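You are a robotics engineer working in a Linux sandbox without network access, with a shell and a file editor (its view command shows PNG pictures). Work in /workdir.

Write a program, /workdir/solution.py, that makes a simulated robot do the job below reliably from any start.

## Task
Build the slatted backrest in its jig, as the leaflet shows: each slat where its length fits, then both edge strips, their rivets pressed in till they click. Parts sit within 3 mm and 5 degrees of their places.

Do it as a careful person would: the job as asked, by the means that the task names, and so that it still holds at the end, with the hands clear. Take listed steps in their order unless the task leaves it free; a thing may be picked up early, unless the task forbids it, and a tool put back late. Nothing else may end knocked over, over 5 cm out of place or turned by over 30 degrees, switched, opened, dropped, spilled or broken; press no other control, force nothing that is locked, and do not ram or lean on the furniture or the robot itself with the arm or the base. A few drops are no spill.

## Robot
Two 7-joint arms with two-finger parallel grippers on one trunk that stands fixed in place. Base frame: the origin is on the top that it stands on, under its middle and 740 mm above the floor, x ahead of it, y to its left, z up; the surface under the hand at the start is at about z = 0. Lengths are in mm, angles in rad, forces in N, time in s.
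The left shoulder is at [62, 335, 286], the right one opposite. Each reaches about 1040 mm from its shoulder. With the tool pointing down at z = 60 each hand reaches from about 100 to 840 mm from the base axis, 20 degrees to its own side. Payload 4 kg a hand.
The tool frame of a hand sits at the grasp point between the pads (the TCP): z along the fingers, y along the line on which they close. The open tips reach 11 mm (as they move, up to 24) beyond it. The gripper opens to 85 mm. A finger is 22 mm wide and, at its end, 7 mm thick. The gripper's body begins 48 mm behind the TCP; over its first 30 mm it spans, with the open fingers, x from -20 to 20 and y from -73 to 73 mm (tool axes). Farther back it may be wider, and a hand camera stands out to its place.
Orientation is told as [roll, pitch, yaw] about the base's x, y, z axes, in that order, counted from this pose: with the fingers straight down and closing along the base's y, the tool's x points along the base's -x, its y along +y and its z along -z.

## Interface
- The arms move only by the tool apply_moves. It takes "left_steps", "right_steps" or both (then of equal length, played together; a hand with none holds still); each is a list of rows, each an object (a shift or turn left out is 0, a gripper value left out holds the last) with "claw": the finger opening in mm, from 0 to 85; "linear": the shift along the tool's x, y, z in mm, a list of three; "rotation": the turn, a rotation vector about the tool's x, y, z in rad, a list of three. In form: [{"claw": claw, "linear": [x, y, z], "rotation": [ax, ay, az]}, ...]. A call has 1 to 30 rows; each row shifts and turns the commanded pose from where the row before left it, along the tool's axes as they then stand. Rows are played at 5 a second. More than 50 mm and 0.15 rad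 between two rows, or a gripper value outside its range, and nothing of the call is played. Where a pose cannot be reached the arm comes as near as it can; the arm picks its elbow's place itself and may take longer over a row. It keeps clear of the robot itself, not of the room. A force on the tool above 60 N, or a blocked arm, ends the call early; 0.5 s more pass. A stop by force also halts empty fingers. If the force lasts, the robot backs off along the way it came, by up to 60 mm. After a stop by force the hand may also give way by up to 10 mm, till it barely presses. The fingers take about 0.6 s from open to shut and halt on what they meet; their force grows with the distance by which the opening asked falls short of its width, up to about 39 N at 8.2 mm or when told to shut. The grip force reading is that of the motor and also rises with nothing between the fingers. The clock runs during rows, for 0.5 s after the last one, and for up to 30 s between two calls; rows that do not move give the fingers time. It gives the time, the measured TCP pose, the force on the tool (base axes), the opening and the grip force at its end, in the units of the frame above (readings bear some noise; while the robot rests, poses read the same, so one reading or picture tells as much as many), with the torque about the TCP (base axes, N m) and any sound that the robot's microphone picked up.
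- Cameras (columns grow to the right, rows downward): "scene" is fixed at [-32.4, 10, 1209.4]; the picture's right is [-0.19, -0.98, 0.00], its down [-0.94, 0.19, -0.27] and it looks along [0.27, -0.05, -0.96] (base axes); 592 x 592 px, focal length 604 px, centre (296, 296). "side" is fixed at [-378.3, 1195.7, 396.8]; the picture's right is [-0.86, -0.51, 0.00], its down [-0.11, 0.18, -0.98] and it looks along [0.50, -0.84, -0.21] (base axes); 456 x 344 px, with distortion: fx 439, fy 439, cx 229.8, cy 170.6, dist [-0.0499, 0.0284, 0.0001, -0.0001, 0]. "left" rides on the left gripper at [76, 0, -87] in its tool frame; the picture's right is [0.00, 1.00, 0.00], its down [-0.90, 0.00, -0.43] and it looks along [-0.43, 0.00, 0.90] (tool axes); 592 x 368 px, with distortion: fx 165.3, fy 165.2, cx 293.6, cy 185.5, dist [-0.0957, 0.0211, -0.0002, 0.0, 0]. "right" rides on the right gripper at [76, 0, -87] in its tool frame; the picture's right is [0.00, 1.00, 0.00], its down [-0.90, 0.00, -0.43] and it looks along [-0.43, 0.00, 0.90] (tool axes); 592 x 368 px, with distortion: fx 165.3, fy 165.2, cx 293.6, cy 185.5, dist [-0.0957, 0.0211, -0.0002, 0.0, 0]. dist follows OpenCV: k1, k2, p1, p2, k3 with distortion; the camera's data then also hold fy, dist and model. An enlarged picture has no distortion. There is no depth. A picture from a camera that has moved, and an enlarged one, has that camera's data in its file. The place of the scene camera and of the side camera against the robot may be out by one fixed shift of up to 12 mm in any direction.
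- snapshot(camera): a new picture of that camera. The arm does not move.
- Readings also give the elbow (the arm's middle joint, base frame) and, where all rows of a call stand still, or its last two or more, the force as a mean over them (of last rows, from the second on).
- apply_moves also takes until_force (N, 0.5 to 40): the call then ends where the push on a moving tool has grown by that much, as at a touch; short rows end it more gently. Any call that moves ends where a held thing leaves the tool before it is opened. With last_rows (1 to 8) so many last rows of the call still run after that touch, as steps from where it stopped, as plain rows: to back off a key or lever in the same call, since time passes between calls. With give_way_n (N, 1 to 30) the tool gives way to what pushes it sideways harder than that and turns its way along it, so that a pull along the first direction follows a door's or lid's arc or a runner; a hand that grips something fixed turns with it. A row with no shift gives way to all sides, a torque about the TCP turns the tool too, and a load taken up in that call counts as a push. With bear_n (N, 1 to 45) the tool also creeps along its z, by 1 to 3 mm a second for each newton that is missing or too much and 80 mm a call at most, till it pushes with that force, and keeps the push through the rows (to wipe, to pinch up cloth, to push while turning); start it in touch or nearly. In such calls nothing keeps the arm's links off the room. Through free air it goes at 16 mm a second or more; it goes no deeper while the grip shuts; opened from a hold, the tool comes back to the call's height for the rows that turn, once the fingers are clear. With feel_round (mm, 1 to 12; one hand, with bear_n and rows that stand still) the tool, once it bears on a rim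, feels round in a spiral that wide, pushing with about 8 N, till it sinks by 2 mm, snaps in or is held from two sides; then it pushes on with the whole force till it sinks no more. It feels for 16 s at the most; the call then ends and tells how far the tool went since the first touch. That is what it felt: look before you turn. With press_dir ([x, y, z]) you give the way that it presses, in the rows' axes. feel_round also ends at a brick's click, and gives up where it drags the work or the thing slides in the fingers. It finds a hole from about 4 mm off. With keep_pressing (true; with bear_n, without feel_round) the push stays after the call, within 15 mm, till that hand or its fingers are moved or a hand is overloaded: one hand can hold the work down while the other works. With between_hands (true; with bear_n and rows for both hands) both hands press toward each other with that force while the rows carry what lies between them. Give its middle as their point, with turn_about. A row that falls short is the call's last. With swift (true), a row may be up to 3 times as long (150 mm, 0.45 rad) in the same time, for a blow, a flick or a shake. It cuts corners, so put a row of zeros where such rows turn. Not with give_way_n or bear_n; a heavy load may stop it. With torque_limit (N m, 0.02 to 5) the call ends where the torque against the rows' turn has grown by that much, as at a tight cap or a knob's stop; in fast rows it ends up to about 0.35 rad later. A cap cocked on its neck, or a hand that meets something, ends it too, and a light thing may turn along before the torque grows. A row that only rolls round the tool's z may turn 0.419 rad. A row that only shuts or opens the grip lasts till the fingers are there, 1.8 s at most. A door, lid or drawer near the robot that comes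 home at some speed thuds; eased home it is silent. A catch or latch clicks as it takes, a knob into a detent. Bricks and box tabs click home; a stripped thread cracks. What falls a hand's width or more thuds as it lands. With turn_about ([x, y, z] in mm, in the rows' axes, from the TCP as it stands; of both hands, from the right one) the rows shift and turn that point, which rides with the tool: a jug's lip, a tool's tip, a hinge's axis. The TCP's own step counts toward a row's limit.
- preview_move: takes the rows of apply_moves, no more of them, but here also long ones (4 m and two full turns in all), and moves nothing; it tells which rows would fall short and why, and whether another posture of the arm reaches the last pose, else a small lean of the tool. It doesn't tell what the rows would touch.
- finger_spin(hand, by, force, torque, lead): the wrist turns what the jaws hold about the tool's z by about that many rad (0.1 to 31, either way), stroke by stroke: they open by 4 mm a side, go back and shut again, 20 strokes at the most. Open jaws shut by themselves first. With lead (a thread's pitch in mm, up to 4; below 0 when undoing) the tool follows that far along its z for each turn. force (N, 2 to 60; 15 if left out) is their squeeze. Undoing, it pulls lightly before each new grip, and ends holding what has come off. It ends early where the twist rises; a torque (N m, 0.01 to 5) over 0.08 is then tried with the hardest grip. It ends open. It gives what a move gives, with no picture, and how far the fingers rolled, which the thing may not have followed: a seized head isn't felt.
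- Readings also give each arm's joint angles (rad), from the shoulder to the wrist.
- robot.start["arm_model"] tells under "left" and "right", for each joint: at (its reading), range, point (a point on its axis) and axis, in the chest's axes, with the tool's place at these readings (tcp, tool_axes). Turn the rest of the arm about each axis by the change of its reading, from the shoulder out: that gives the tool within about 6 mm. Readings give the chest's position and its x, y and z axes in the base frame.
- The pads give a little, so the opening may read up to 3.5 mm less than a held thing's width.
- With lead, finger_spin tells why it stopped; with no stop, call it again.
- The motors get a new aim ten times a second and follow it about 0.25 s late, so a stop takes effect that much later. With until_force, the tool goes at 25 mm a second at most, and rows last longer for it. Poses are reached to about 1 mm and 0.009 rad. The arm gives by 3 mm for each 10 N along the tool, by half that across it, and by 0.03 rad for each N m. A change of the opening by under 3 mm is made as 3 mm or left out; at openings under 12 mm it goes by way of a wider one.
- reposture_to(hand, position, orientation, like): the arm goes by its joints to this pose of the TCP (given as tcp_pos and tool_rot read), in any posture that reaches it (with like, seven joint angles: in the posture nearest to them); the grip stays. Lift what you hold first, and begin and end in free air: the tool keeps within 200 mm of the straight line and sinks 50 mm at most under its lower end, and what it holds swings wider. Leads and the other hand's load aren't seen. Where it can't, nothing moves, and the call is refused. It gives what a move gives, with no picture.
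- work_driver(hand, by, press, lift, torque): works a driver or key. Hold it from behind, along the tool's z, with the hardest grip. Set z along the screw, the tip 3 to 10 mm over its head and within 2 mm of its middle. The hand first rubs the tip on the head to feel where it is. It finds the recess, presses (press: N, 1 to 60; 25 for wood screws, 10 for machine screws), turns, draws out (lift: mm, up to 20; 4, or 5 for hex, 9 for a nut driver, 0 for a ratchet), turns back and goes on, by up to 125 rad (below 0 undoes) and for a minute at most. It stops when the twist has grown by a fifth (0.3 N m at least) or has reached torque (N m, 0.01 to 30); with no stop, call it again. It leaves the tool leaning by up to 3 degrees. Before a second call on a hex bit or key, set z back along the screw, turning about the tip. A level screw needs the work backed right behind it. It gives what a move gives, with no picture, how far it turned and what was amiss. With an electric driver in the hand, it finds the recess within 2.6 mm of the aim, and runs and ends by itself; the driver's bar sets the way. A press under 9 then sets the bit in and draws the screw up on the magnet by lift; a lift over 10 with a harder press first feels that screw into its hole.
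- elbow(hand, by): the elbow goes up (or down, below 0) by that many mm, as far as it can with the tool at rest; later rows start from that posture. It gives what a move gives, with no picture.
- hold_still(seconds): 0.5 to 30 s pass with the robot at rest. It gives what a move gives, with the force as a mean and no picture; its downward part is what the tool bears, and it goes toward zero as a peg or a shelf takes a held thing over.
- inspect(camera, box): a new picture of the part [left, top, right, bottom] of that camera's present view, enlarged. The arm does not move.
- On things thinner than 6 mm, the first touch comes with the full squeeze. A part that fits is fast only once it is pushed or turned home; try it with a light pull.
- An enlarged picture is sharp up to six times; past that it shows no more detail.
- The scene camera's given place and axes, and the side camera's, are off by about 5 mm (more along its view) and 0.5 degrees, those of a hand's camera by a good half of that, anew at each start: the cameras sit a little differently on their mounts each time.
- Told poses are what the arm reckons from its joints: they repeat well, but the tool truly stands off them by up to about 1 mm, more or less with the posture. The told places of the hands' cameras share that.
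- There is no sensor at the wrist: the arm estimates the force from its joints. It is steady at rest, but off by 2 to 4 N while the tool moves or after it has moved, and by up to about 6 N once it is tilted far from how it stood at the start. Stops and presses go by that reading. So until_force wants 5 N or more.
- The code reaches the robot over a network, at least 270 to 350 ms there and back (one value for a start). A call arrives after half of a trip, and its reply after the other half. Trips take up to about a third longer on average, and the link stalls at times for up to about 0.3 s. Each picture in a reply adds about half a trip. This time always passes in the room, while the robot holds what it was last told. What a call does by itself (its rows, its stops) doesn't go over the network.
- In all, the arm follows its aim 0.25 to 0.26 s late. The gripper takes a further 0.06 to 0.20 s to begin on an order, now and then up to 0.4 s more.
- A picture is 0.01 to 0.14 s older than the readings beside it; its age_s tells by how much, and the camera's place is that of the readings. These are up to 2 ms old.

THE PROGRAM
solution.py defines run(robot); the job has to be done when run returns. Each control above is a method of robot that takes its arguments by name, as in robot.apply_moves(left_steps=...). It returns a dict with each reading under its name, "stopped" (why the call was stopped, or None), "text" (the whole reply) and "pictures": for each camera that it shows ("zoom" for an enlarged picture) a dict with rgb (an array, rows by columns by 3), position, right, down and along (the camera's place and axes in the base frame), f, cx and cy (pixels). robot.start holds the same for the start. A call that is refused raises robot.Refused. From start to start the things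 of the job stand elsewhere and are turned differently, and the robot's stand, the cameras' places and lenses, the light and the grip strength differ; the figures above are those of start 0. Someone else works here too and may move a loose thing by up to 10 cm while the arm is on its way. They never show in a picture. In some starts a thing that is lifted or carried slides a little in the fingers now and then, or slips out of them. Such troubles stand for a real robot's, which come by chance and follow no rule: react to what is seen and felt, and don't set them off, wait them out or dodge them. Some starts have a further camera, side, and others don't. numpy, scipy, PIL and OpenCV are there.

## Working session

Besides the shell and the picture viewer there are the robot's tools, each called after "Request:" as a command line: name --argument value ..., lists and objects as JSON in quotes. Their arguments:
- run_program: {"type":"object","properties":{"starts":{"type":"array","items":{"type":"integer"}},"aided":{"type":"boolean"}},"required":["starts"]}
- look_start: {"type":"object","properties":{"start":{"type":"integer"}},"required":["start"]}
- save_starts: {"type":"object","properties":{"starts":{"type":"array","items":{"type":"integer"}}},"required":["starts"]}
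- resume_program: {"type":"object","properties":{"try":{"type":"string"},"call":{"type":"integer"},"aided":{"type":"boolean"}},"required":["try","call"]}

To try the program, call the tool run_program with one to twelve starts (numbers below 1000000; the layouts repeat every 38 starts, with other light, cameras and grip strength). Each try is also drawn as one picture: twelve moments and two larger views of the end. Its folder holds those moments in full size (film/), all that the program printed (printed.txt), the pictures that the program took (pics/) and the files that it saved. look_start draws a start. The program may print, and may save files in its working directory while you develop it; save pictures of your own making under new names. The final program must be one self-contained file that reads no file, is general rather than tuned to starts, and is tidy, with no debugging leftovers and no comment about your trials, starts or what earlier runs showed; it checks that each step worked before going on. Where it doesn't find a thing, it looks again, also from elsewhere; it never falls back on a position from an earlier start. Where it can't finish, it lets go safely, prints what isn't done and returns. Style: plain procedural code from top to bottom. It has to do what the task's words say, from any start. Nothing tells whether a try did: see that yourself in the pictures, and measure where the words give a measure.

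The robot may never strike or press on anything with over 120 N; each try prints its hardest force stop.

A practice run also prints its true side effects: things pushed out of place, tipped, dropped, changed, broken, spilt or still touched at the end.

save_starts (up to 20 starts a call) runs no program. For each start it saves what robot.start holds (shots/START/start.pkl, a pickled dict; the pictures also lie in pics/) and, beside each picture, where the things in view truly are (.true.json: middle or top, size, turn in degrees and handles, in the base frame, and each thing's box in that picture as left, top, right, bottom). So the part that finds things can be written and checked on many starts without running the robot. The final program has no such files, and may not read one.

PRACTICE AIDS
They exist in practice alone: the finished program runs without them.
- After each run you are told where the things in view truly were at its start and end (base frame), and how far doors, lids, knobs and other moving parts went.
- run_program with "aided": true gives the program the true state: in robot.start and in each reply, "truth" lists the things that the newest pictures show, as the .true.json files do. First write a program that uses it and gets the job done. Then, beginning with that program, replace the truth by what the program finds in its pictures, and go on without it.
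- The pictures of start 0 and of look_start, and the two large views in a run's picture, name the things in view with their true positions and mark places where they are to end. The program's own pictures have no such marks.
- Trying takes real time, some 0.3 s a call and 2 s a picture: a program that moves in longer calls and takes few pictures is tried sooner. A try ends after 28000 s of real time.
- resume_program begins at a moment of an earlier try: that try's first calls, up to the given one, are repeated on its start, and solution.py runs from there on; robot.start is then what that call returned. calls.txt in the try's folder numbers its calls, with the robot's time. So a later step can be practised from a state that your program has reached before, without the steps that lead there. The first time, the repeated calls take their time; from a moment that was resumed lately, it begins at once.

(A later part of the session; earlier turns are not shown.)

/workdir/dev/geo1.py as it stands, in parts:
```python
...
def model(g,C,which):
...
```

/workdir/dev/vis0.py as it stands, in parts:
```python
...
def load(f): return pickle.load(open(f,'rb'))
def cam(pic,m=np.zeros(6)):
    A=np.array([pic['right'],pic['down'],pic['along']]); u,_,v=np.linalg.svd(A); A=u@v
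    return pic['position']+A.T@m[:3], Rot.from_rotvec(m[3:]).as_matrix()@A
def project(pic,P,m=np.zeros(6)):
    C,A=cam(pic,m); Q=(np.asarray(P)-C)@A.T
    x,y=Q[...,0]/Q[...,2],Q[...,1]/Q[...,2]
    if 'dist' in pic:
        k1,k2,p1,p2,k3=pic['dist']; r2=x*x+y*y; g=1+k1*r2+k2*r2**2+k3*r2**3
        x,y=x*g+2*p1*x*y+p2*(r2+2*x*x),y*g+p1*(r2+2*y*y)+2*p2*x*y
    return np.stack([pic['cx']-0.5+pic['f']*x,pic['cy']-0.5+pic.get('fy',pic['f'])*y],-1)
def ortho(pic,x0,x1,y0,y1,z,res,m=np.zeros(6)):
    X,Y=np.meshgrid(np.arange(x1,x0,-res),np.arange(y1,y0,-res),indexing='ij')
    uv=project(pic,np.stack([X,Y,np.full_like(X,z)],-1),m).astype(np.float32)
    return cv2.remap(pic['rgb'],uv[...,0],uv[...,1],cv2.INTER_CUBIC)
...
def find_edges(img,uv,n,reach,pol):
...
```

Request:
run_program --starts '[14]'

```text
start 14: the program ran to its end; ended at 211 s after 111 calls; force stops 0; side effects: none; picture: runs/008_start14/film.png
truly, at the start (base frame, mm): back slat middle [246.0, 205.0, 14.0], turned 12.0 degrees; back slat middle [461.0, 271.0, 14.0], turned 0.0 degrees; back slat middle [356.0, 310.0, 14.0], turned 0.0 degrees; back slat middle [369.0, 353.0, 14.0], turned 3.0 degrees; back slat middle [362.0, -290.0, 14.0], turned 0.0 degrees; back slat middle [340.0, -341.0, 14.0], turned -6.0 degrees; back slat middle [356.0, -390.0, 14.0], turned 0.0 degrees; edge strip middle [244.0, 408.0, 4.0], turned -94.0 degrees; edge strip middle [336.0, -434.0, 4.0], turned -91.0 degrees; push rivet middle [401.0, -204.0, 10.0], turned -126.0 degrees; push rivet middle [203.0, -159.0, 10.0], turned -165.0 degrees; push rivet middle [397.0, -489.0, 8.0], turned 43.0 degrees; push rivet middle [128.0, -72.0, 8.0], turned -142.0 degrees; backrest frame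 middle [361.0, -15.0, 19.0], turned -90.0 degrees; leaflet middle [642.0, -50.0, 133.0], turned -85.0 degrees; arm pad middle [326.0, 520.0, 14.0], turned -90.0 degrees
truly, at the end (base frame, mm): back slat middle [246.0, 205.0, 14.0], turned 12.0 degrees; back slat middle [461.0, 271.0, 14.0], turned 0.0 degrees; back slat middle [356.0, 310.0, 14.0], turned 0.0 degrees; back slat middle [369.0, 353.0, 14.0], turned 3.0 degrees; back slat middle [362.0, -290.0, 14.0], turned 0.0 degrees; back slat middle [340.0, -341.0, 14.0], turned -6.0 degrees; back slat middle [356.0, -390.0, 14.0], turned 0.0 degrees; edge strip middle [244.0, 408.0, 4.0], turned -94.0 degrees; edge strip middle [336.0, -434.0, 4.0], turned -91.0 degrees; push rivet middle [401.0, -204.0, 10.0], turned -126.0 degrees; push rivet middle [203.0, -159.0, 10.0], turned -165.0 degrees; push rivet middle [397.0, -489.0, 8.0], turned 43.0 degrees; push rivet middle [128.0, -72.0, 8.0], turned -142.0 degrees; backrest frame middle [361.0, -15.0, 19.0], turned -90.0 degrees; cross screwdriver middle [500.0, 627.0, 101.0], turned -90.0 degrees; leaflet middle [642.0, -50.0, 133.0], turned -85.0 degrees
 [1.9, 0.0, 0.0], [1.9, 0.0, 0.0], [1.9, 0.0, 0.0], [2.9, 0.0, -0.2], [2.9, 0.0, -0.2], [2.9, 0.0, -0.2], [2.0, 0.0, -0.2], [2.1, 0.0, -0.2], [2.1, 0.0, -0.2], [2.1, 0.0, -0.2], [2.1, 0.0, -0.2], [0.9, -0.2, -0.1], [0.9, -0.2, -0.2], [1.0, -0.2, -0.2], [0.9, -0.2, -0.2], [1.0, -0.2, -0.2], [0.0, 0.0, 0.0], [0.0, 0.0, 0.0]]
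y [[0.0, 0.0, 0.0], [0.0, -0.1, 0.2], [0.2, 0.5, 0.2], [0.5, 0.9, 0.7], [0.6, 1.2, 0.7], [0.5, 1.4, 1.1], [-0.7, 1.8, 0.5], [0.3, 2.2, 0.7], [0.3, 2.0, 0.6], [0.0, 2.5, 0.4], [0.4, 3.3, 1.0], [0.3, 3.6, 1.3]]
right jump [ 380.01065294 -503.30992962   70.57025252] [-0.75  0.52  0.    2.19 -0.67  0.49  2.05] -> [ 379.4 -504.    70.9] [-0.74  0.52  0.01  2.19 -0.68  0.5   2.07] None 141.3
right jump [ 410.07230418 -506.95903289   70.57025252] [-0.56  0.7   0.    1.74 -0.13  0.98  2.85] -> [ 410.5 -507.5   70.5] [-0.58  0.71 -0.03  1.73 -0.11  0.99  2.82] None 144.9
right jump [ 386.99739841 -475.2581953    72.18379285] [-0.26  0.45  0.    2.37  1.12  0.21  1.37] -> [ 387.7 -475.    71.8] [-0.26  0.45 -0.    2.37  1.12  0.22  1.37] None 150.7
right jump [ 450.41664212 -394.12475453   92.38      ] [-0.16  0.51  0.    1.98 -0.    0.65  1.66] -> [ 450.4 -393.5   92.3] [-0.18  0.52 -0.02  1.98  0.03  0.65  1.64] None 155.3
right jump [ 449.81867444 -397.44305211   92.54647029] [-0.09  0.5   0.    2.    0.17  0.62 -1.54] -> [ 450.2 -397.5   92.8] [-0.08  0.5   0.03  2.    0.14  0.62 -1.52] None 165.9
right jump [ 430.69093688 -400.           90.35190697] [-0.25  0.4   0.    2.33 -0.54  0.14  0.77] -> [ 431.  -400.    90.2] [-0.25  0.4  -0.    2.33 -0.52  0.14  0.76] None 174.0
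right jump [ 360.57308231 -295.51304589  151.41540549] [0.3  0.27 0.   2.15 0.26 0.81 1.01] -> [ 360.5 -295.2  152. ] [ 0.3   0.27 -0.    2.15  0.26  0.81  1.01] None 177.7
right jump [ 354.28578759 -384.17282909  163.91734326] [-0.55  0.31  0.    2.12 -0.44  0.95  2.35] -> [ 354.  -384.   164.4] [-0.56  0.31 -0.01  2.12 -0.43  0.95  2.34] None 183.1
right jump [ 359.57981708 -410.48050392  157.18302146] [-0.35  0.25  0.    2.13 -0.13  0.8  -1.06] -> [ 359.  -410.6  157. ] [-0.32  0.25  0.05  2.13 -0.15  0.8  -1.03] None 194.3
right jump [ 358.87083843 -189.51710166  119.47966263] [0.59 0.42 0.   2.06 0.22 0.8  0.75] -> [ 358.9 -189.7  119.6] [ 0.58  0.42 -0.    2.06  0.23  0.8   0.74] None 201.0
right jump [ 356.5376411  -237.58150298  126.76212908] [ 0.4   0.31  0.    2.18  0.15  0.68 -2.02] -> [ 356.9 -237.3  126.8] [ 0.42  0.32  0.03  2.18  0.13  0.69 -1.99] None 210.4
```

```bash
cd /workdir; sed -n '3,9p' runs/008*/printed.txt | cut -c1-900; python3 - <<'E'
import sys; sys.path.insert(0,'/workdir/dev')
from vis0 import *
L=[cv2.imread(f'/workdir/runs/008_start14/k{i:02d}.png') for i in range(11)]; L.append(L[0]*0)
M=np.vstack([np.hstack(L[i:i+3]) for i in range(0,12,3)])
cv2.imwrite('/workdir/view/a.png',(255*(M/255.)**0.8).astype(np.uint8))
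E
```

```text
right go [361. -15. 120.] err [-0.3 -0.2 -0.1] [ 2. -0. -2.] F [ 1.9 -1.3 -1.2] w 85.2 q [ 0.52  0.57 -0.41  1.81  0.3   0.82  0.49] None t 18.9
elbow [258.1, -223.0, 641.9] -> [239.1, -207.0, 647.0] [ 0.63  0.55 -0.26  1.82  0.18  0.8   0.59] [-0.3  0.3  0.1] 1.4 ['time_s: 20.3', 'right hand out of reach, approached as far as the arm can: row 1']
elbow [239.1, -207.0, 647.0] -> [239.0, -207.1, 646.1] [ 0.63  0.55 -0.26  1.82  0.18  0.8   0.59] [ 0.1 -0.1 -0.1] 1.2 ['time_s: 21.5', 'right hand out of reach, approached as far as the arm can: row 1']
yaw [-1.573, -1.573, -1.573, -1.564, -1.564, -1.564, -1.564, -1.555, -1.555, -1.555, -1.555, -1.555, -1.546, -1.546, -1.546, -1.546]
yaw [-1.546, -1.546, -1.546, -1.546, -1.546, -1.555, -1.555, -1.555, -1.555, -1.555, -1.564, -1.564, -1.564, -1.564, -1.573, -1.573]
yaw jump [-1.569, -1.567, -1.565, -1.566, -1.56, -1.562, -1.562, -1.553, -1.557, -1.551, -1.55, -1.547]
x [[-0.2, 0.1, 0.1], [-0.1, 0.0, 0.1], [-0.1, 0.0, 0.1], [0.9, -0.1, 0.0], [0.9, -0.1, 0.1], [0.9, -0.1, 0.0], [0.9, -0.1, 0.0], [0.9, -0.1, 0.0], [1.9, 0.0, 0.0], [1.9, 0.0, 0.0], [1.9, 0.0, 0.0], [1.9, 0.0, 0.0], [1.9, 0.0, 0.0], [2.9, 0.0, -0.2], [2.9, 0.0, -0.2], [2.9, 0.0, -0.2], [2.0, 0.0, -0.2], [2.1, 0.0, -0.2], [2.1, 0.0, -0.2], [2.1, 0.0, -0.2], [2.1, 0.0, -0.2], [0.9, -0.2, -0.1], [0.9, -0.2, -0.2], [1.0, -0.2, -0.2], [0.9, -0.2, -0.2], [1.0, -0.2, -0.2], [0.0, 0.0, 0.0], [0.0, 0.0, 0.0]]
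```

View /workdir/view/a.png

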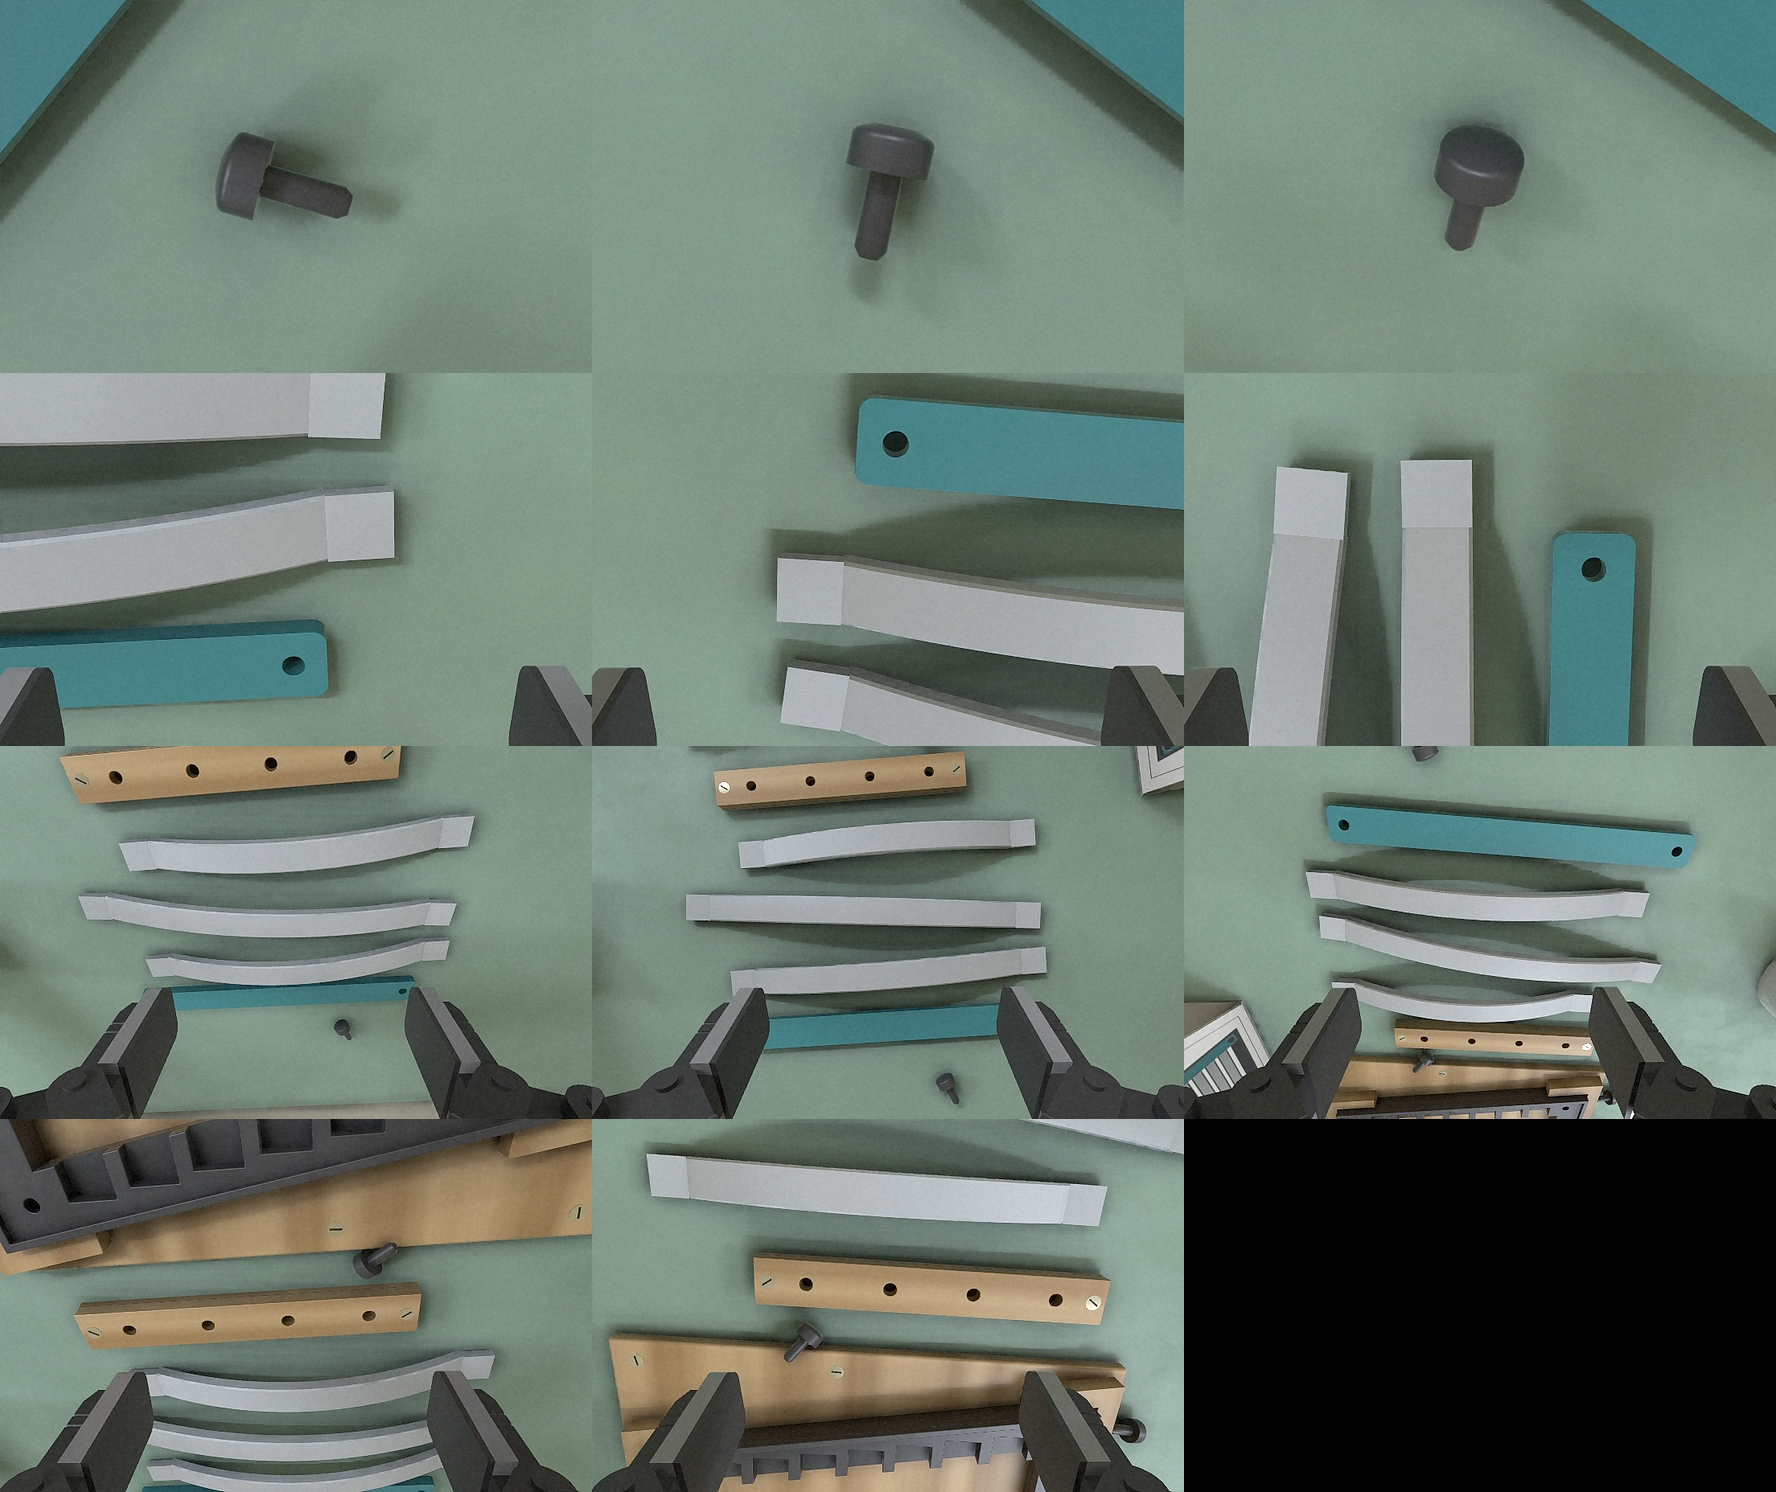

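```bash
cd /workdir; cat >> dev/vis0.py <<'E'
def gfit(model,z,sig,pics,reaches,mounts,chan=None,show=None,ymax=None):
    z=np.array(z,float); z0=z.copy(); sig=np.array(sig,float)
    gray=[(cv2.cvtColor(p['rgb'],cv2.COLOR_RGB2GRAY).astype(np.float32) if chan is None else (p['rgb'].astype(np.float32)@np.float32(chan))) for p in pics]
    for reach in reaches:
        Hs=np.diag(1/sig**2); b=(z0-z)/sig**2; allr=[]; ims=[]
        for i,p in enumerate(pics):
            m=mounts
            def pr(zz):
                P,T,PO,OK=model(zz,cam(p,m)[0],p); return project(p,P,m),project(p,P+0.1*T,m),PO,OK
            uv,uv2,PO,OK=pr(z); t=uv2-uv; t/=np.linalg.norm(t,axis=1)[:,None]; n=np.c_[-t[:,1],t[:,0]]
            OK=OK&(uv[:,0]>5)&(uv[:,0]<586)&(uv[:,1]>5)&(uv[:,1]<(ymax[i] if ymax else 368))
            if not OK.any(): continue
            d,st=find_edges(gray[i],uv[OK],n[OK],reach,PO[OK])
            J=np.array([((pr(z+np.eye(len(z))[k]*sig[k]*0.01)[0]-uv)[OK]*n[OK]).sum(1)/(sig[k]*0.01) for k in range(len(z))]).T
            w=(st>2)/(1+(d/(reach/3))**2)/0.8**2; allr.append(d[st>2])
            Hs+=J.T@(J*w[:,None]); b+=J.T@(w*d)
            im=(255*(p['rgb']/255.)**0.7).astype(np.uint8)
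            for u,v in uv[OK]: cv2.circle(im,(int(u*16),int(v*16)),8,(255,0,0),-1,cv2.LINE_AA,4)
            ims.append(im)
        z+=np.linalg.solve(Hs,b)
    print('res',np.median(np.abs(np.concatenate(allr))).round(2),z.round(2),'+-',np.sqrt(np.diag(np.linalg.inv(Hs))).round(2))
    return z,ims
def poly(P,pol,ok=True):
    P=np.asarray(P,float); T=np.gradient(P,axis=0); T/=np.linalg.norm(T,axis=1)[:,None]
    return P,T,np.full(len(P),pol),np.broadcast_to(ok,len(P))
def line(a,b,n,pol,ok=True): return poly(np.array(a)+np.linspace(0.1,0.9,n)[:,None]*(np.array(b,float)-a),pol,ok)
def join(L,R=np.eye(3),t=0):
    P,T,PO,OK=[np.concatenate(x) for x in zip(*L)]; return P@R.T+t,T@R.T,PO,OK
def backp(p,uv,z,m):
    C,A=cam(p,m); d=np.array([(uv[0]+0.5-p['cx'])/p['f'],(uv[1]+0.5-p['cy'])/p['f'],1])@A; return C+d*(z-C[2])/d[2]
def tri(obs,m):
    M=np.zeros((3,3)); b=np.zeros(3)
    for p,uv in obs:
        C,A=cam(p,m); d=np.array([(uv[0]+0.5-p['cx'])/p['f'],(uv[1]+0.5-p['cy'])/p['f'],1])@A; d/=np.linalg.norm(d); Q=np.eye(3)-np.outer(d,d); M+=Q; b+=Q@C
    return np.linalg.solve(M,b)
E
cat > dev/geo2.py <<'E'
import sys; sys.path.insert(0,'/workdir/dev')
from vis0 import *
np.set_printoptions(precision=2,suppress=True,linewidth=170)
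m=pickle.load(open('/workdir/dev/geo1.pkl','rb'))[0]
K=[load(f'/workdir/runs/008_start14/k{i:02d}.pkl') for i in range(11)]
K7=[load(f'/workdir/runs/007_start14/k{i:02d}.pkl') for i in range(20)]
def slat(z,C,p):
    x,y,yaw,H,W,t,e,t2,h,c4=z; R=Rot.from_euler('z',yaw).as_matrix(); c=R.T@(C-[x,y,0]); L=[]
    s=np.linspace(-0.97,0.97,60)
    for k in (1,-1):
        L.append(poly(np.c_[k*s*(H-e),k*W+0*s,t2+(h-t2)*(1-s*s)+c4*s*s*(1-s*s)],0,k*c[1]<W))
        L.append(line([k*H,-W,t],[k*H,W,t],10,0,k*c[0]<H))
        L.append(line([k*(H-e),-W,t],[k*(H-e),W,t],10,0))
        for j in (1,-1): L.append(line([j*H,k*W,t],[j*(H-e),k*W,t],8,0,k*c[1]<W))
    return join(L,R,np.array([x,y,0]))
z,a=gfit(slat,[356,-390,0,124.2,10,7,19,7,28,0],[2,2,.02,1,.5,1,2,1,2,3],K[3:9],[5,4,3,2,2,2],m,ymax=[370,370,370,260,260,240])
z,_=gfit(slat,[340,-341,-0.1,138.5,10,7,19,7,28,0],[2,2,.02,1,.5,1,2,1,2,3],K[3:9],[5,4,3,2,2,2],m,ymax=[370,370,370,260,260,240])
def strip(z,C,p):
    x,y,yaw,H,W,t,hu,hr=z; R=Rot.from_euler('z',yaw).as_matrix(); c=R.T@(C-[x,y,0]); L=[]; an=np.linspace(0,6.1,24)
    for k in (1,-1):
        L+=[line([-H-15,k*W,t],[H+15,k*W,t],80,0,k*c[1]<W),line([k*H,-W+3,t],[k*H,W-3,t],10,0,k*c[0]<H),poly(np.c_[k*hu+hr*np.cos(an),hr*np.sin(an),t+0*an],0)]
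    return join(L,R,np.array([x,y,0]))
z,b=gfit(strip,[336,-434,-0.02,123,12,8,112.6,3.4],[2,2,.02,1,.5,1,1,.5],K[3:9],[5,4,3,2,2,2],m,chan=[-0.8,0.8,0.6])
def rivet(z,C,p):
    x,y,h,yaw,pit,rh,rs,s1,s2,s3,rt=z; R=Rot.from_euler('ZY',[yaw,pit]).as_matrix(); c=R.T@(C-[x,y,h]); L=[]
    a0=np.arctan2(c[2],c[1]); d=np.hypot(c[1],c[2])
    for k in (1,-1):
        for r,a,b in ((rh,-s1+1,0),(rs,4,s2-1.5)):
            an=a0+k*np.arccos(r/d); L.append(line([a,r*np.cos(an),r*np.sin(an)],[b,r*np.cos(an),r*np.sin(an)],8,0))
    an=np.linspace(-1.2,1.2,16)
    L.append(poly(np.c_[0*an,rh*np.cos(a0+an),rh*np.sin(a0+an)],0,(np.abs(an)>0.5)&(c[0]<0)))
    aa=a0+an*0.7+(np.pi if c[0]>s2 else 0); L.append(poly(np.c_[s2+0*an,rt*np.cos(aa),rt*np.sin(aa)],0))
    return join(L,R,np.array([x,y,h]))
P0=tri([(K[0],(263,181)),(K[1],(297,168))],m); P1=tri([(K[0],(351,205)),(K[1],(277,259))],m); print(P0,P1,np.linalg.norm(P1-P0))
d=P1-P0
z,c=gfit(rivet,[*P0[:2],7.5,np.arctan2(d[1],d[0]),-0.05,7.5,3,6,16,0,1.8],[2,2,1,.1,.1,.5,.5,1,1,1,.3],K[:3],[8,6,4,3,2,2],m)
print('head top',backp(K[0],(217,172),7.3,m),backp(K[1],(303,124),7.1,m))
print('holder')
for a_,b_ in (((75,1304),(1110,1279)),((86,1348),(1101,1324)),((422,1293),(754,1257)),((416,1331),(756,1303)),((129,1330),(1056,1300)),((369,1316),(806,1284))):
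    print(tri([(K[9],(a_[0],a_[1]-1119)),(K[10],(b_[0]-592,b_[1]-1119))],m))
cv2.imwrite('/workdir/view/a.png',np.vstack([np.hstack([a[0],a[3],b[1]]),np.hstack(c)])[...,::-1])
O=[ortho(K7[i],190,520,-280,190,9.5,0.5,m) for i in (17,18)]
cv2.imwrite('/workdir/view/b.png',np.hstack(O)[...,::-1])
E
python3 dev/geo2.py
```

```text
res 0.18 [ 355.97 -389.83   -0.    124.17    9.83    7.5    19.04    6.32   26.44   -0.18] +- [0.06 0.04 0.   0.08 0.05 0.13 0.07 0.26 0.15 0.82]
res 0.2 [ 339.87 -340.86   -0.1   138.44    9.98    7.48   18.95    6.46   26.41    0.17] +- [0.06 0.03 0.   0.08 0.04 0.12 0.07 0.25 0.17 0.92]
res 0.23 [ 335.86 -433.38   -0.01  123.18   11.78    7.29  112.75    3.5 ] +- [0.07 0.04 0.   0.08 0.04 0.08 0.07 0.03]
[ 395.75 -484.75    6.26] [ 402.58 -499.95    6.96] 16.677400065965124
res 0.4 [ 395.73 -485.06    6.9    -1.15   -0.05    7.42    2.84    6.     16.01    0.      2.  ] +- [0.05 0.08 0.13 0.   0.01 0.03 0.03 1.   0.08 1.   0.19]
head top [ 391.81 -477.6     7.3 ] [ 391.97 -477.41    7.1 ]
holder
[ 215.41 -244.43  -24.52]
[ 247.11 -235.05   30.73]
[ 433.93 -246.03  -15.09]
[ 418.77 -235.16   32.32]
[ 263.02 -239.95   11.45]
[ 398.17 -240.04   11.79]
```

View /workdir/view/a.png

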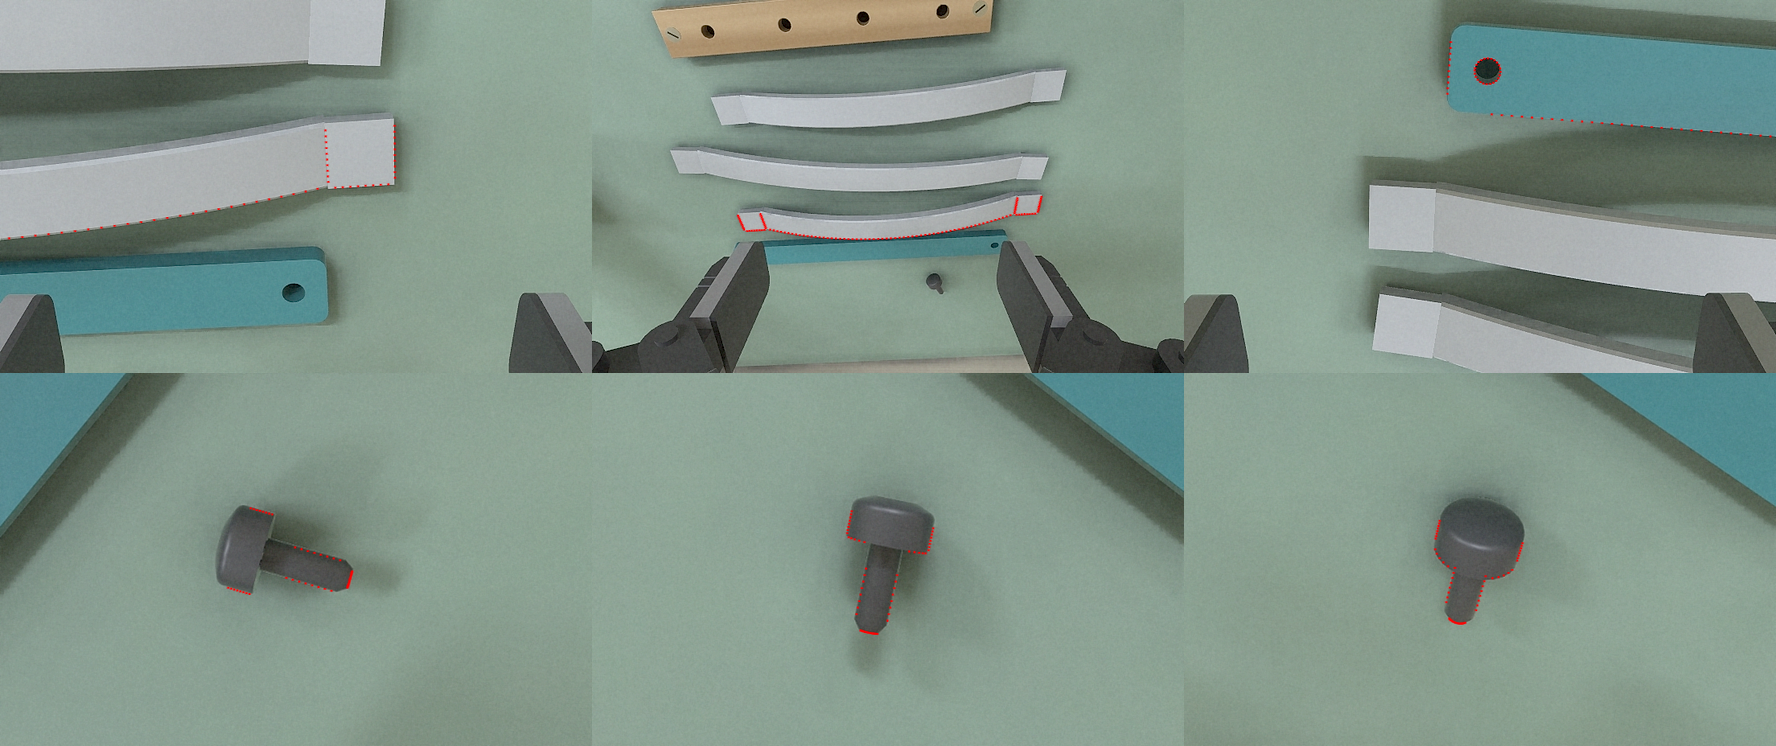

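View /workdir/view/b.png

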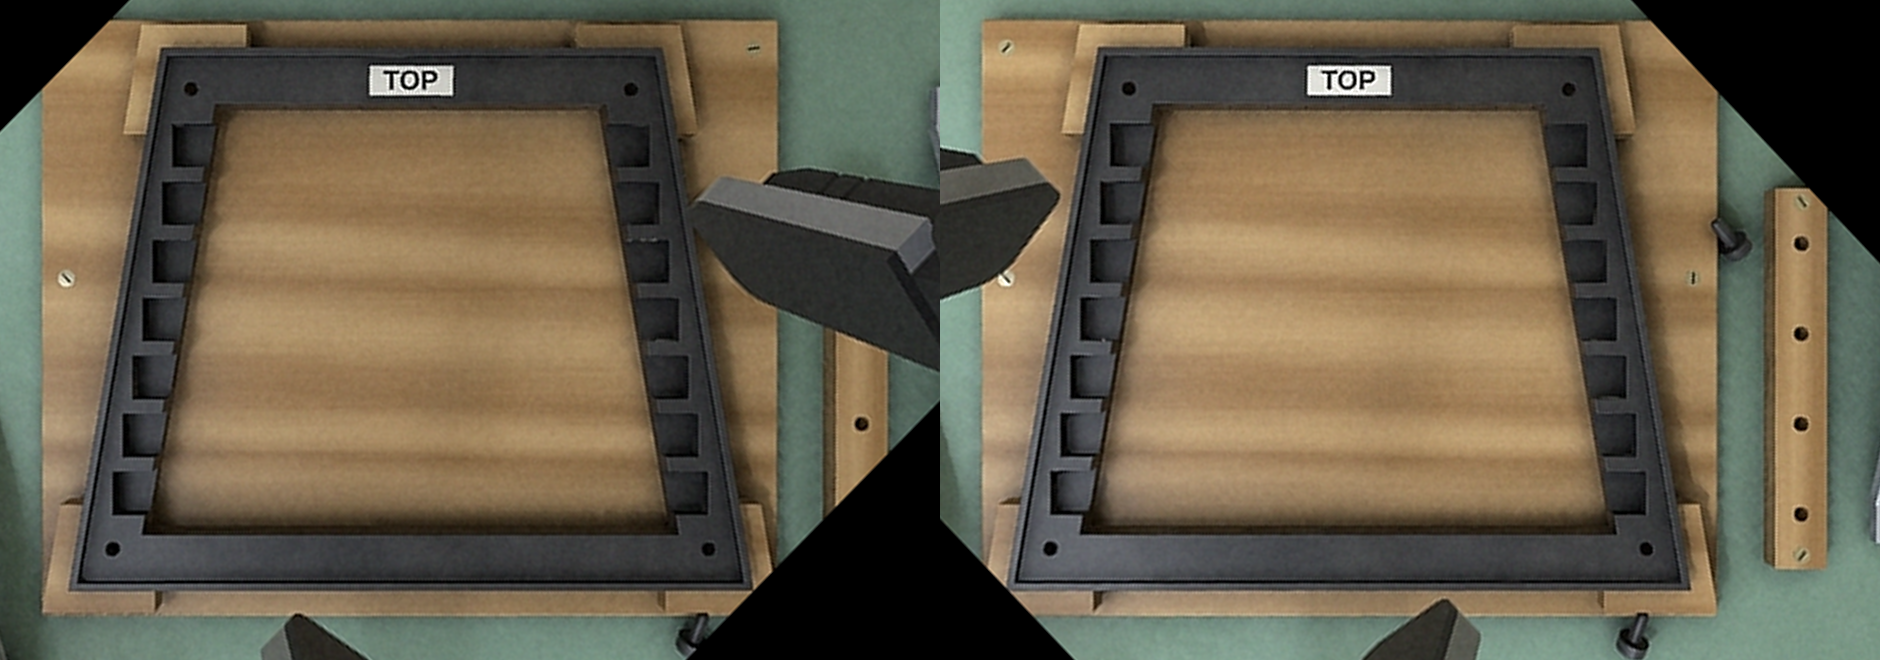

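```bash
cd /workdir; cat > dev/geo3.py <<'E'
import sys; sys.path.insert(0,'/workdir/dev')
from vis0 import *
np.set_printoptions(precision=2,suppress=True,linewidth=170)
m=pickle.load(open('/workdir/dev/geo1.pkl','rb'))[0]
F=[load(f'/workdir/runs/007_start14/f{w:02d}.pkl') for w in (85,60,40,20,0)]
out=[]
for p in F:
    R=p['R']; q=dict(p); q['position']=R.T@(p['position']-p['tcp'])
    for k in ('right','down','along'): q[k]=R.T@p[k]
    print(p['w'],q['position'],q['right']*1000,q['along']*1000,cam(q,m)[0])
    w=p['w']/2; zt=np.interp(p['w'],[0,20,40,60,85],[24.5,24,22,18.5,11])
    def pad(z,C,pp):
        x,y0,w,th,zt,ln,xb=z; L=[]
        for s in (1,-1):
            L+=[line([x,y0+s*(w+th),zt-ln],[x,y0+s*(w+th),zt-(1 if p['w']>50 else 1)],20,0),line([x,y0+s*(w+1.2),zt],[x,y0+s*(w+th),zt],6,0),line([x,y0+s*(w+1.2),zt-ln],[x,y0+s*(w+th),zt-ln],6,0),
               line([xb,y0+s*w,zt-ln+10],[xb,y0+s*w,zt-3],20,0,p['w']>10)]
        return join(L)
    z,a=gfit(pad,[11,0,w,7.3,zt,37.5,-11],[0.01,1,1,1,2,1,.01],[q],[8,6,4,3,2,2],m); out+=a
out.append(out[0]*0)
cv2.imwrite('/workdir/view/a.png',np.vstack([np.hstack(out[:3]),np.hstack(out[3:])])[...,::-1])
E
python3 dev/geo3.py
```

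```text
85.2 [ 75.71  -0.07 -86.33] [   0.21 1000.03   -1.2 ] [-428.33    1.14  903.62] [ 78.85   1.23 -92.27]
res 0.07 [ 11.    -0.16  42.49   6.51   7.88  33.95 -11.  ] +- [0.01 0.02 0.04 0.05 0.11 0.13 0.01]
60.4 [ 75.71  -0.07 -86.23] [   0.21 1000.03   -1.2 ] [-428.33    1.24  903.62] [ 78.85   1.23 -92.17]
res 0.05 [ 11.    -0.14  30.04   6.54  15.87  33.93 -11.  ] +- [0.01 0.03 0.04 0.05 0.12 0.15 0.01]
40.4 [ 75.71  -0.07 -86.33] [   0.21 1000.03   -1.3 ] [-428.33    1.14  903.62] [ 78.85   1.23 -92.27]
res 0.08 [ 11.    -0.16  20.07   6.54  19.28  34.49 -11.  ] +- [0.01 0.01 0.02 0.03 0.08 0.12 0.01]
20.4 [ 75.71  -0.07 -86.23] [   0.21 1000.03   -1.3 ] [-428.33    1.14  903.62] [ 78.85   1.23 -92.17]
res 0.07 [ 11.    -0.16  10.1    6.56  21.06  33.82 -11.  ] +- [0.01 0.01 0.02 0.03 0.08 0.09 0.01]
0.0 [ 75.71  -0.17 -86.23] [   0.21 1000.03   -1.2 ] [-428.33    1.14  903.62] [ 78.85   1.13 -92.17]
res 0.09 [ 11.     0.54  -0.44   6.86  24.46  37.45 -11.  ] +- [0.01 0.06 0.71 0.71 0.18 0.19 0.01]
```

View /workdir/view/a.png

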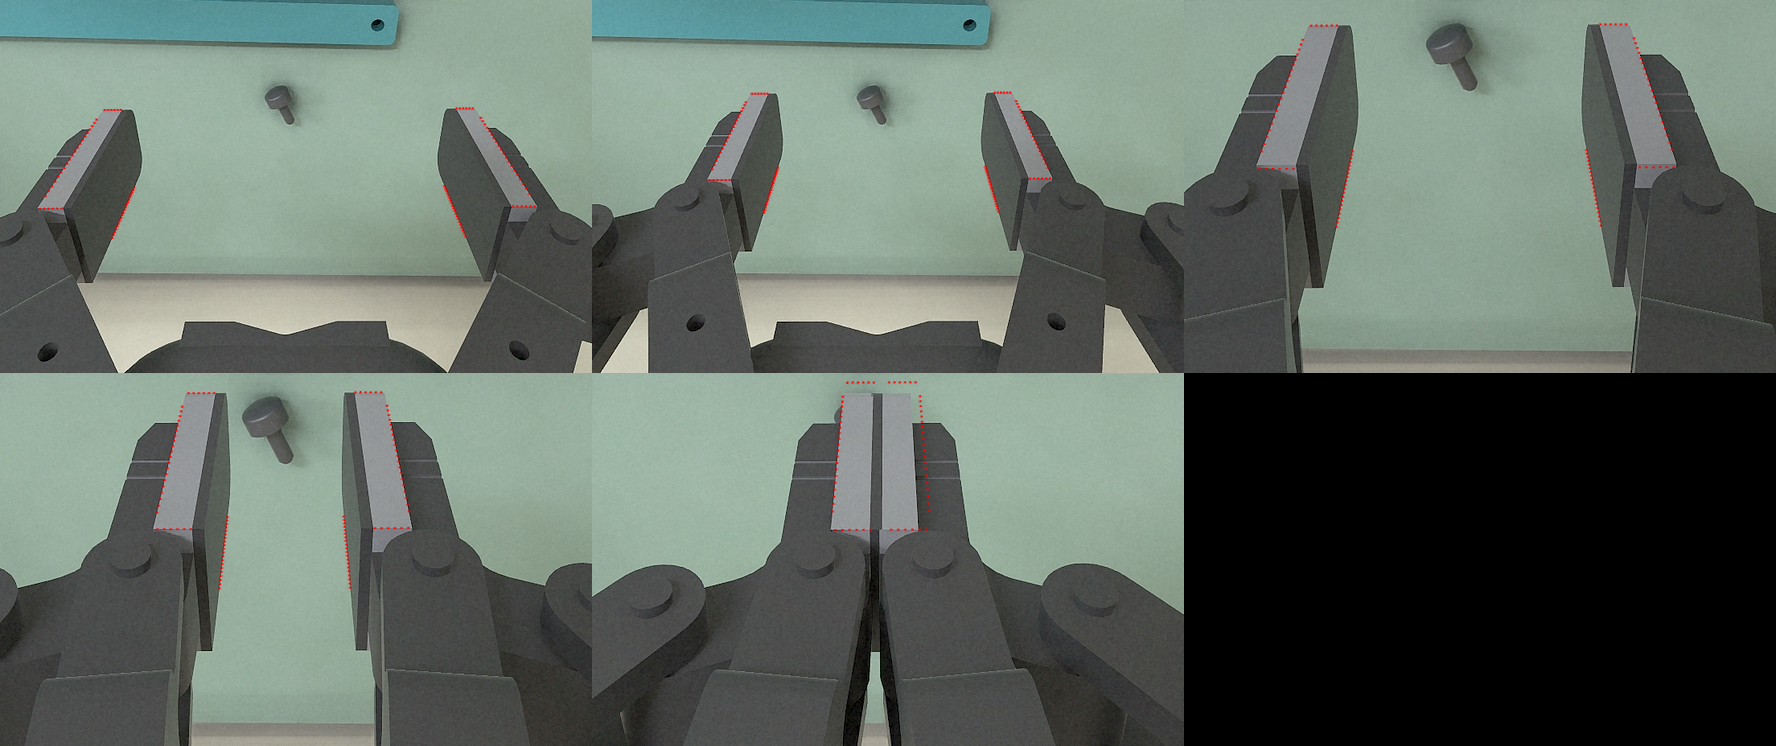

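```bash
cd /workdir; cat > dev/col.py <<'E'
import sys,json; sys.path.insert(0,'/workdir/dev')
from vis0 import *
np.set_printoptions(precision=2,suppress=True,linewidth=170)
res={}; tabs=[]
for s in range(40):
    d=load(f'/workdir/shots/{s}/start.pkl')
    for c in ('left','right'):
        p=d['pictures'][c]; th=json.load(open(f'/workdir/shots/{s}/pics/000_{c}.true.json'))['things']
        L=np.log(p['rgb'].astype(np.float32)+2); ch=np.dstack([L[...,0]-L[...,1],L[...,2]-L[...,1],L[...,1]])
        v=ch[:240].reshape(-1,3); g=v[:,0]+v[:,1]; ok=(g<np.percentile(g,30))&(v[:,2]>3.8)
        tab=np.median(v[ok],0); tabs.append(tab)
        def samp(n,P):
            uv=project(p,np.array(P,float)); u,w=np.round(uv).astype(int)
            if 120<u<470 and 5<w<190: res.setdefault(n,[]).append(np.median(ch[w-1:w+2,u-1:u+2].reshape(-1,3),0)-tab)
        for t in th:
            x,y,z=t['centre']
            if t['name']=='back slat': samp('slat',[x,y,27])
            if t['name']=='edge strip': samp('strip',[x,y,8])
            if 'frame' in t['name']:
                for dy in (-80,0,80): samp('wood',[x,y+dy,9]); samp('wood',[x+50,y+dy,9]); samp('frame',[x-116,y+dy,24]); samp('frame',[x+116,y+dy+40,24])
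            if 'rivet' in t['name']: samp('rivet',[x,y,8])
tabs=np.array(tabs); print('table',np.percentile(tabs,[0,10,50,90,100],axis=0).T.tolist())
for n,v in res.items(): print(n,len(v),np.percentile(np.array(v),[0,10,50,90,100],axis=0).T.round(2).tolist())
ims=[]
for s in range(0,40):
    d=load(f'/workdir/shots/{s}/start.pkl'); ims.append(d['pictures']['right']['rgb'][:200,150:500])
cv2.imwrite('/workdir/view/a.png',np.vstack([np.hstack(ims[i:i+5]) for i in range(0,40,5)])[...,::-1])
E
python3 dev/col.py
```

```text
table [[-0.251314640045166, -0.20771541595458984, -0.15770483016967773, -0.11787800788879385, 0.0], [-0.30715417861938477, -0.26064281463623046, -0.20733857154846191, -0.15212540626525875, -0.11302328109741211], [4.532599449157715, 4.6151204109191895, 4.770684719085693, 4.9705053806304935, 5.049856185913086]]
slat 281 [[0.02, 0.15, 0.16, 0.17, 0.18], [-0.0, 0.15, 0.17, 0.19, 0.21], [-0.68, 0.2, 0.31, 0.46, 0.58]]
strip 64 [[-0.6, -0.58, -0.52, -0.3, -0.19], [0.17, 0.18, 0.19, 0.22, 0.23], [-0.25, -0.16, -0.09, 0.25, 0.29]]
rivet 136 [[-0.01, 0.03, 0.07, 0.18, 0.38], [-0.16, 0.01, 0.07, 0.14, 0.18], [-2.01, -1.09, -0.76, -0.32, 0.0]]
wood 434 [[0.33, 0.37, 0.41, 0.44, 0.48], [-0.35, -0.28, -0.21, -0.14, -0.06], [-0.29, -0.18, -0.01, 0.14, 0.32]]
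frame 355 [[0.15, 0.17, 0.19, 0.29, 0.4], [-0.26, 0.0, 0.14, 0.2, 0.23], [-1.4, -0.96, -0.77, -0.18, 0.18]]
```

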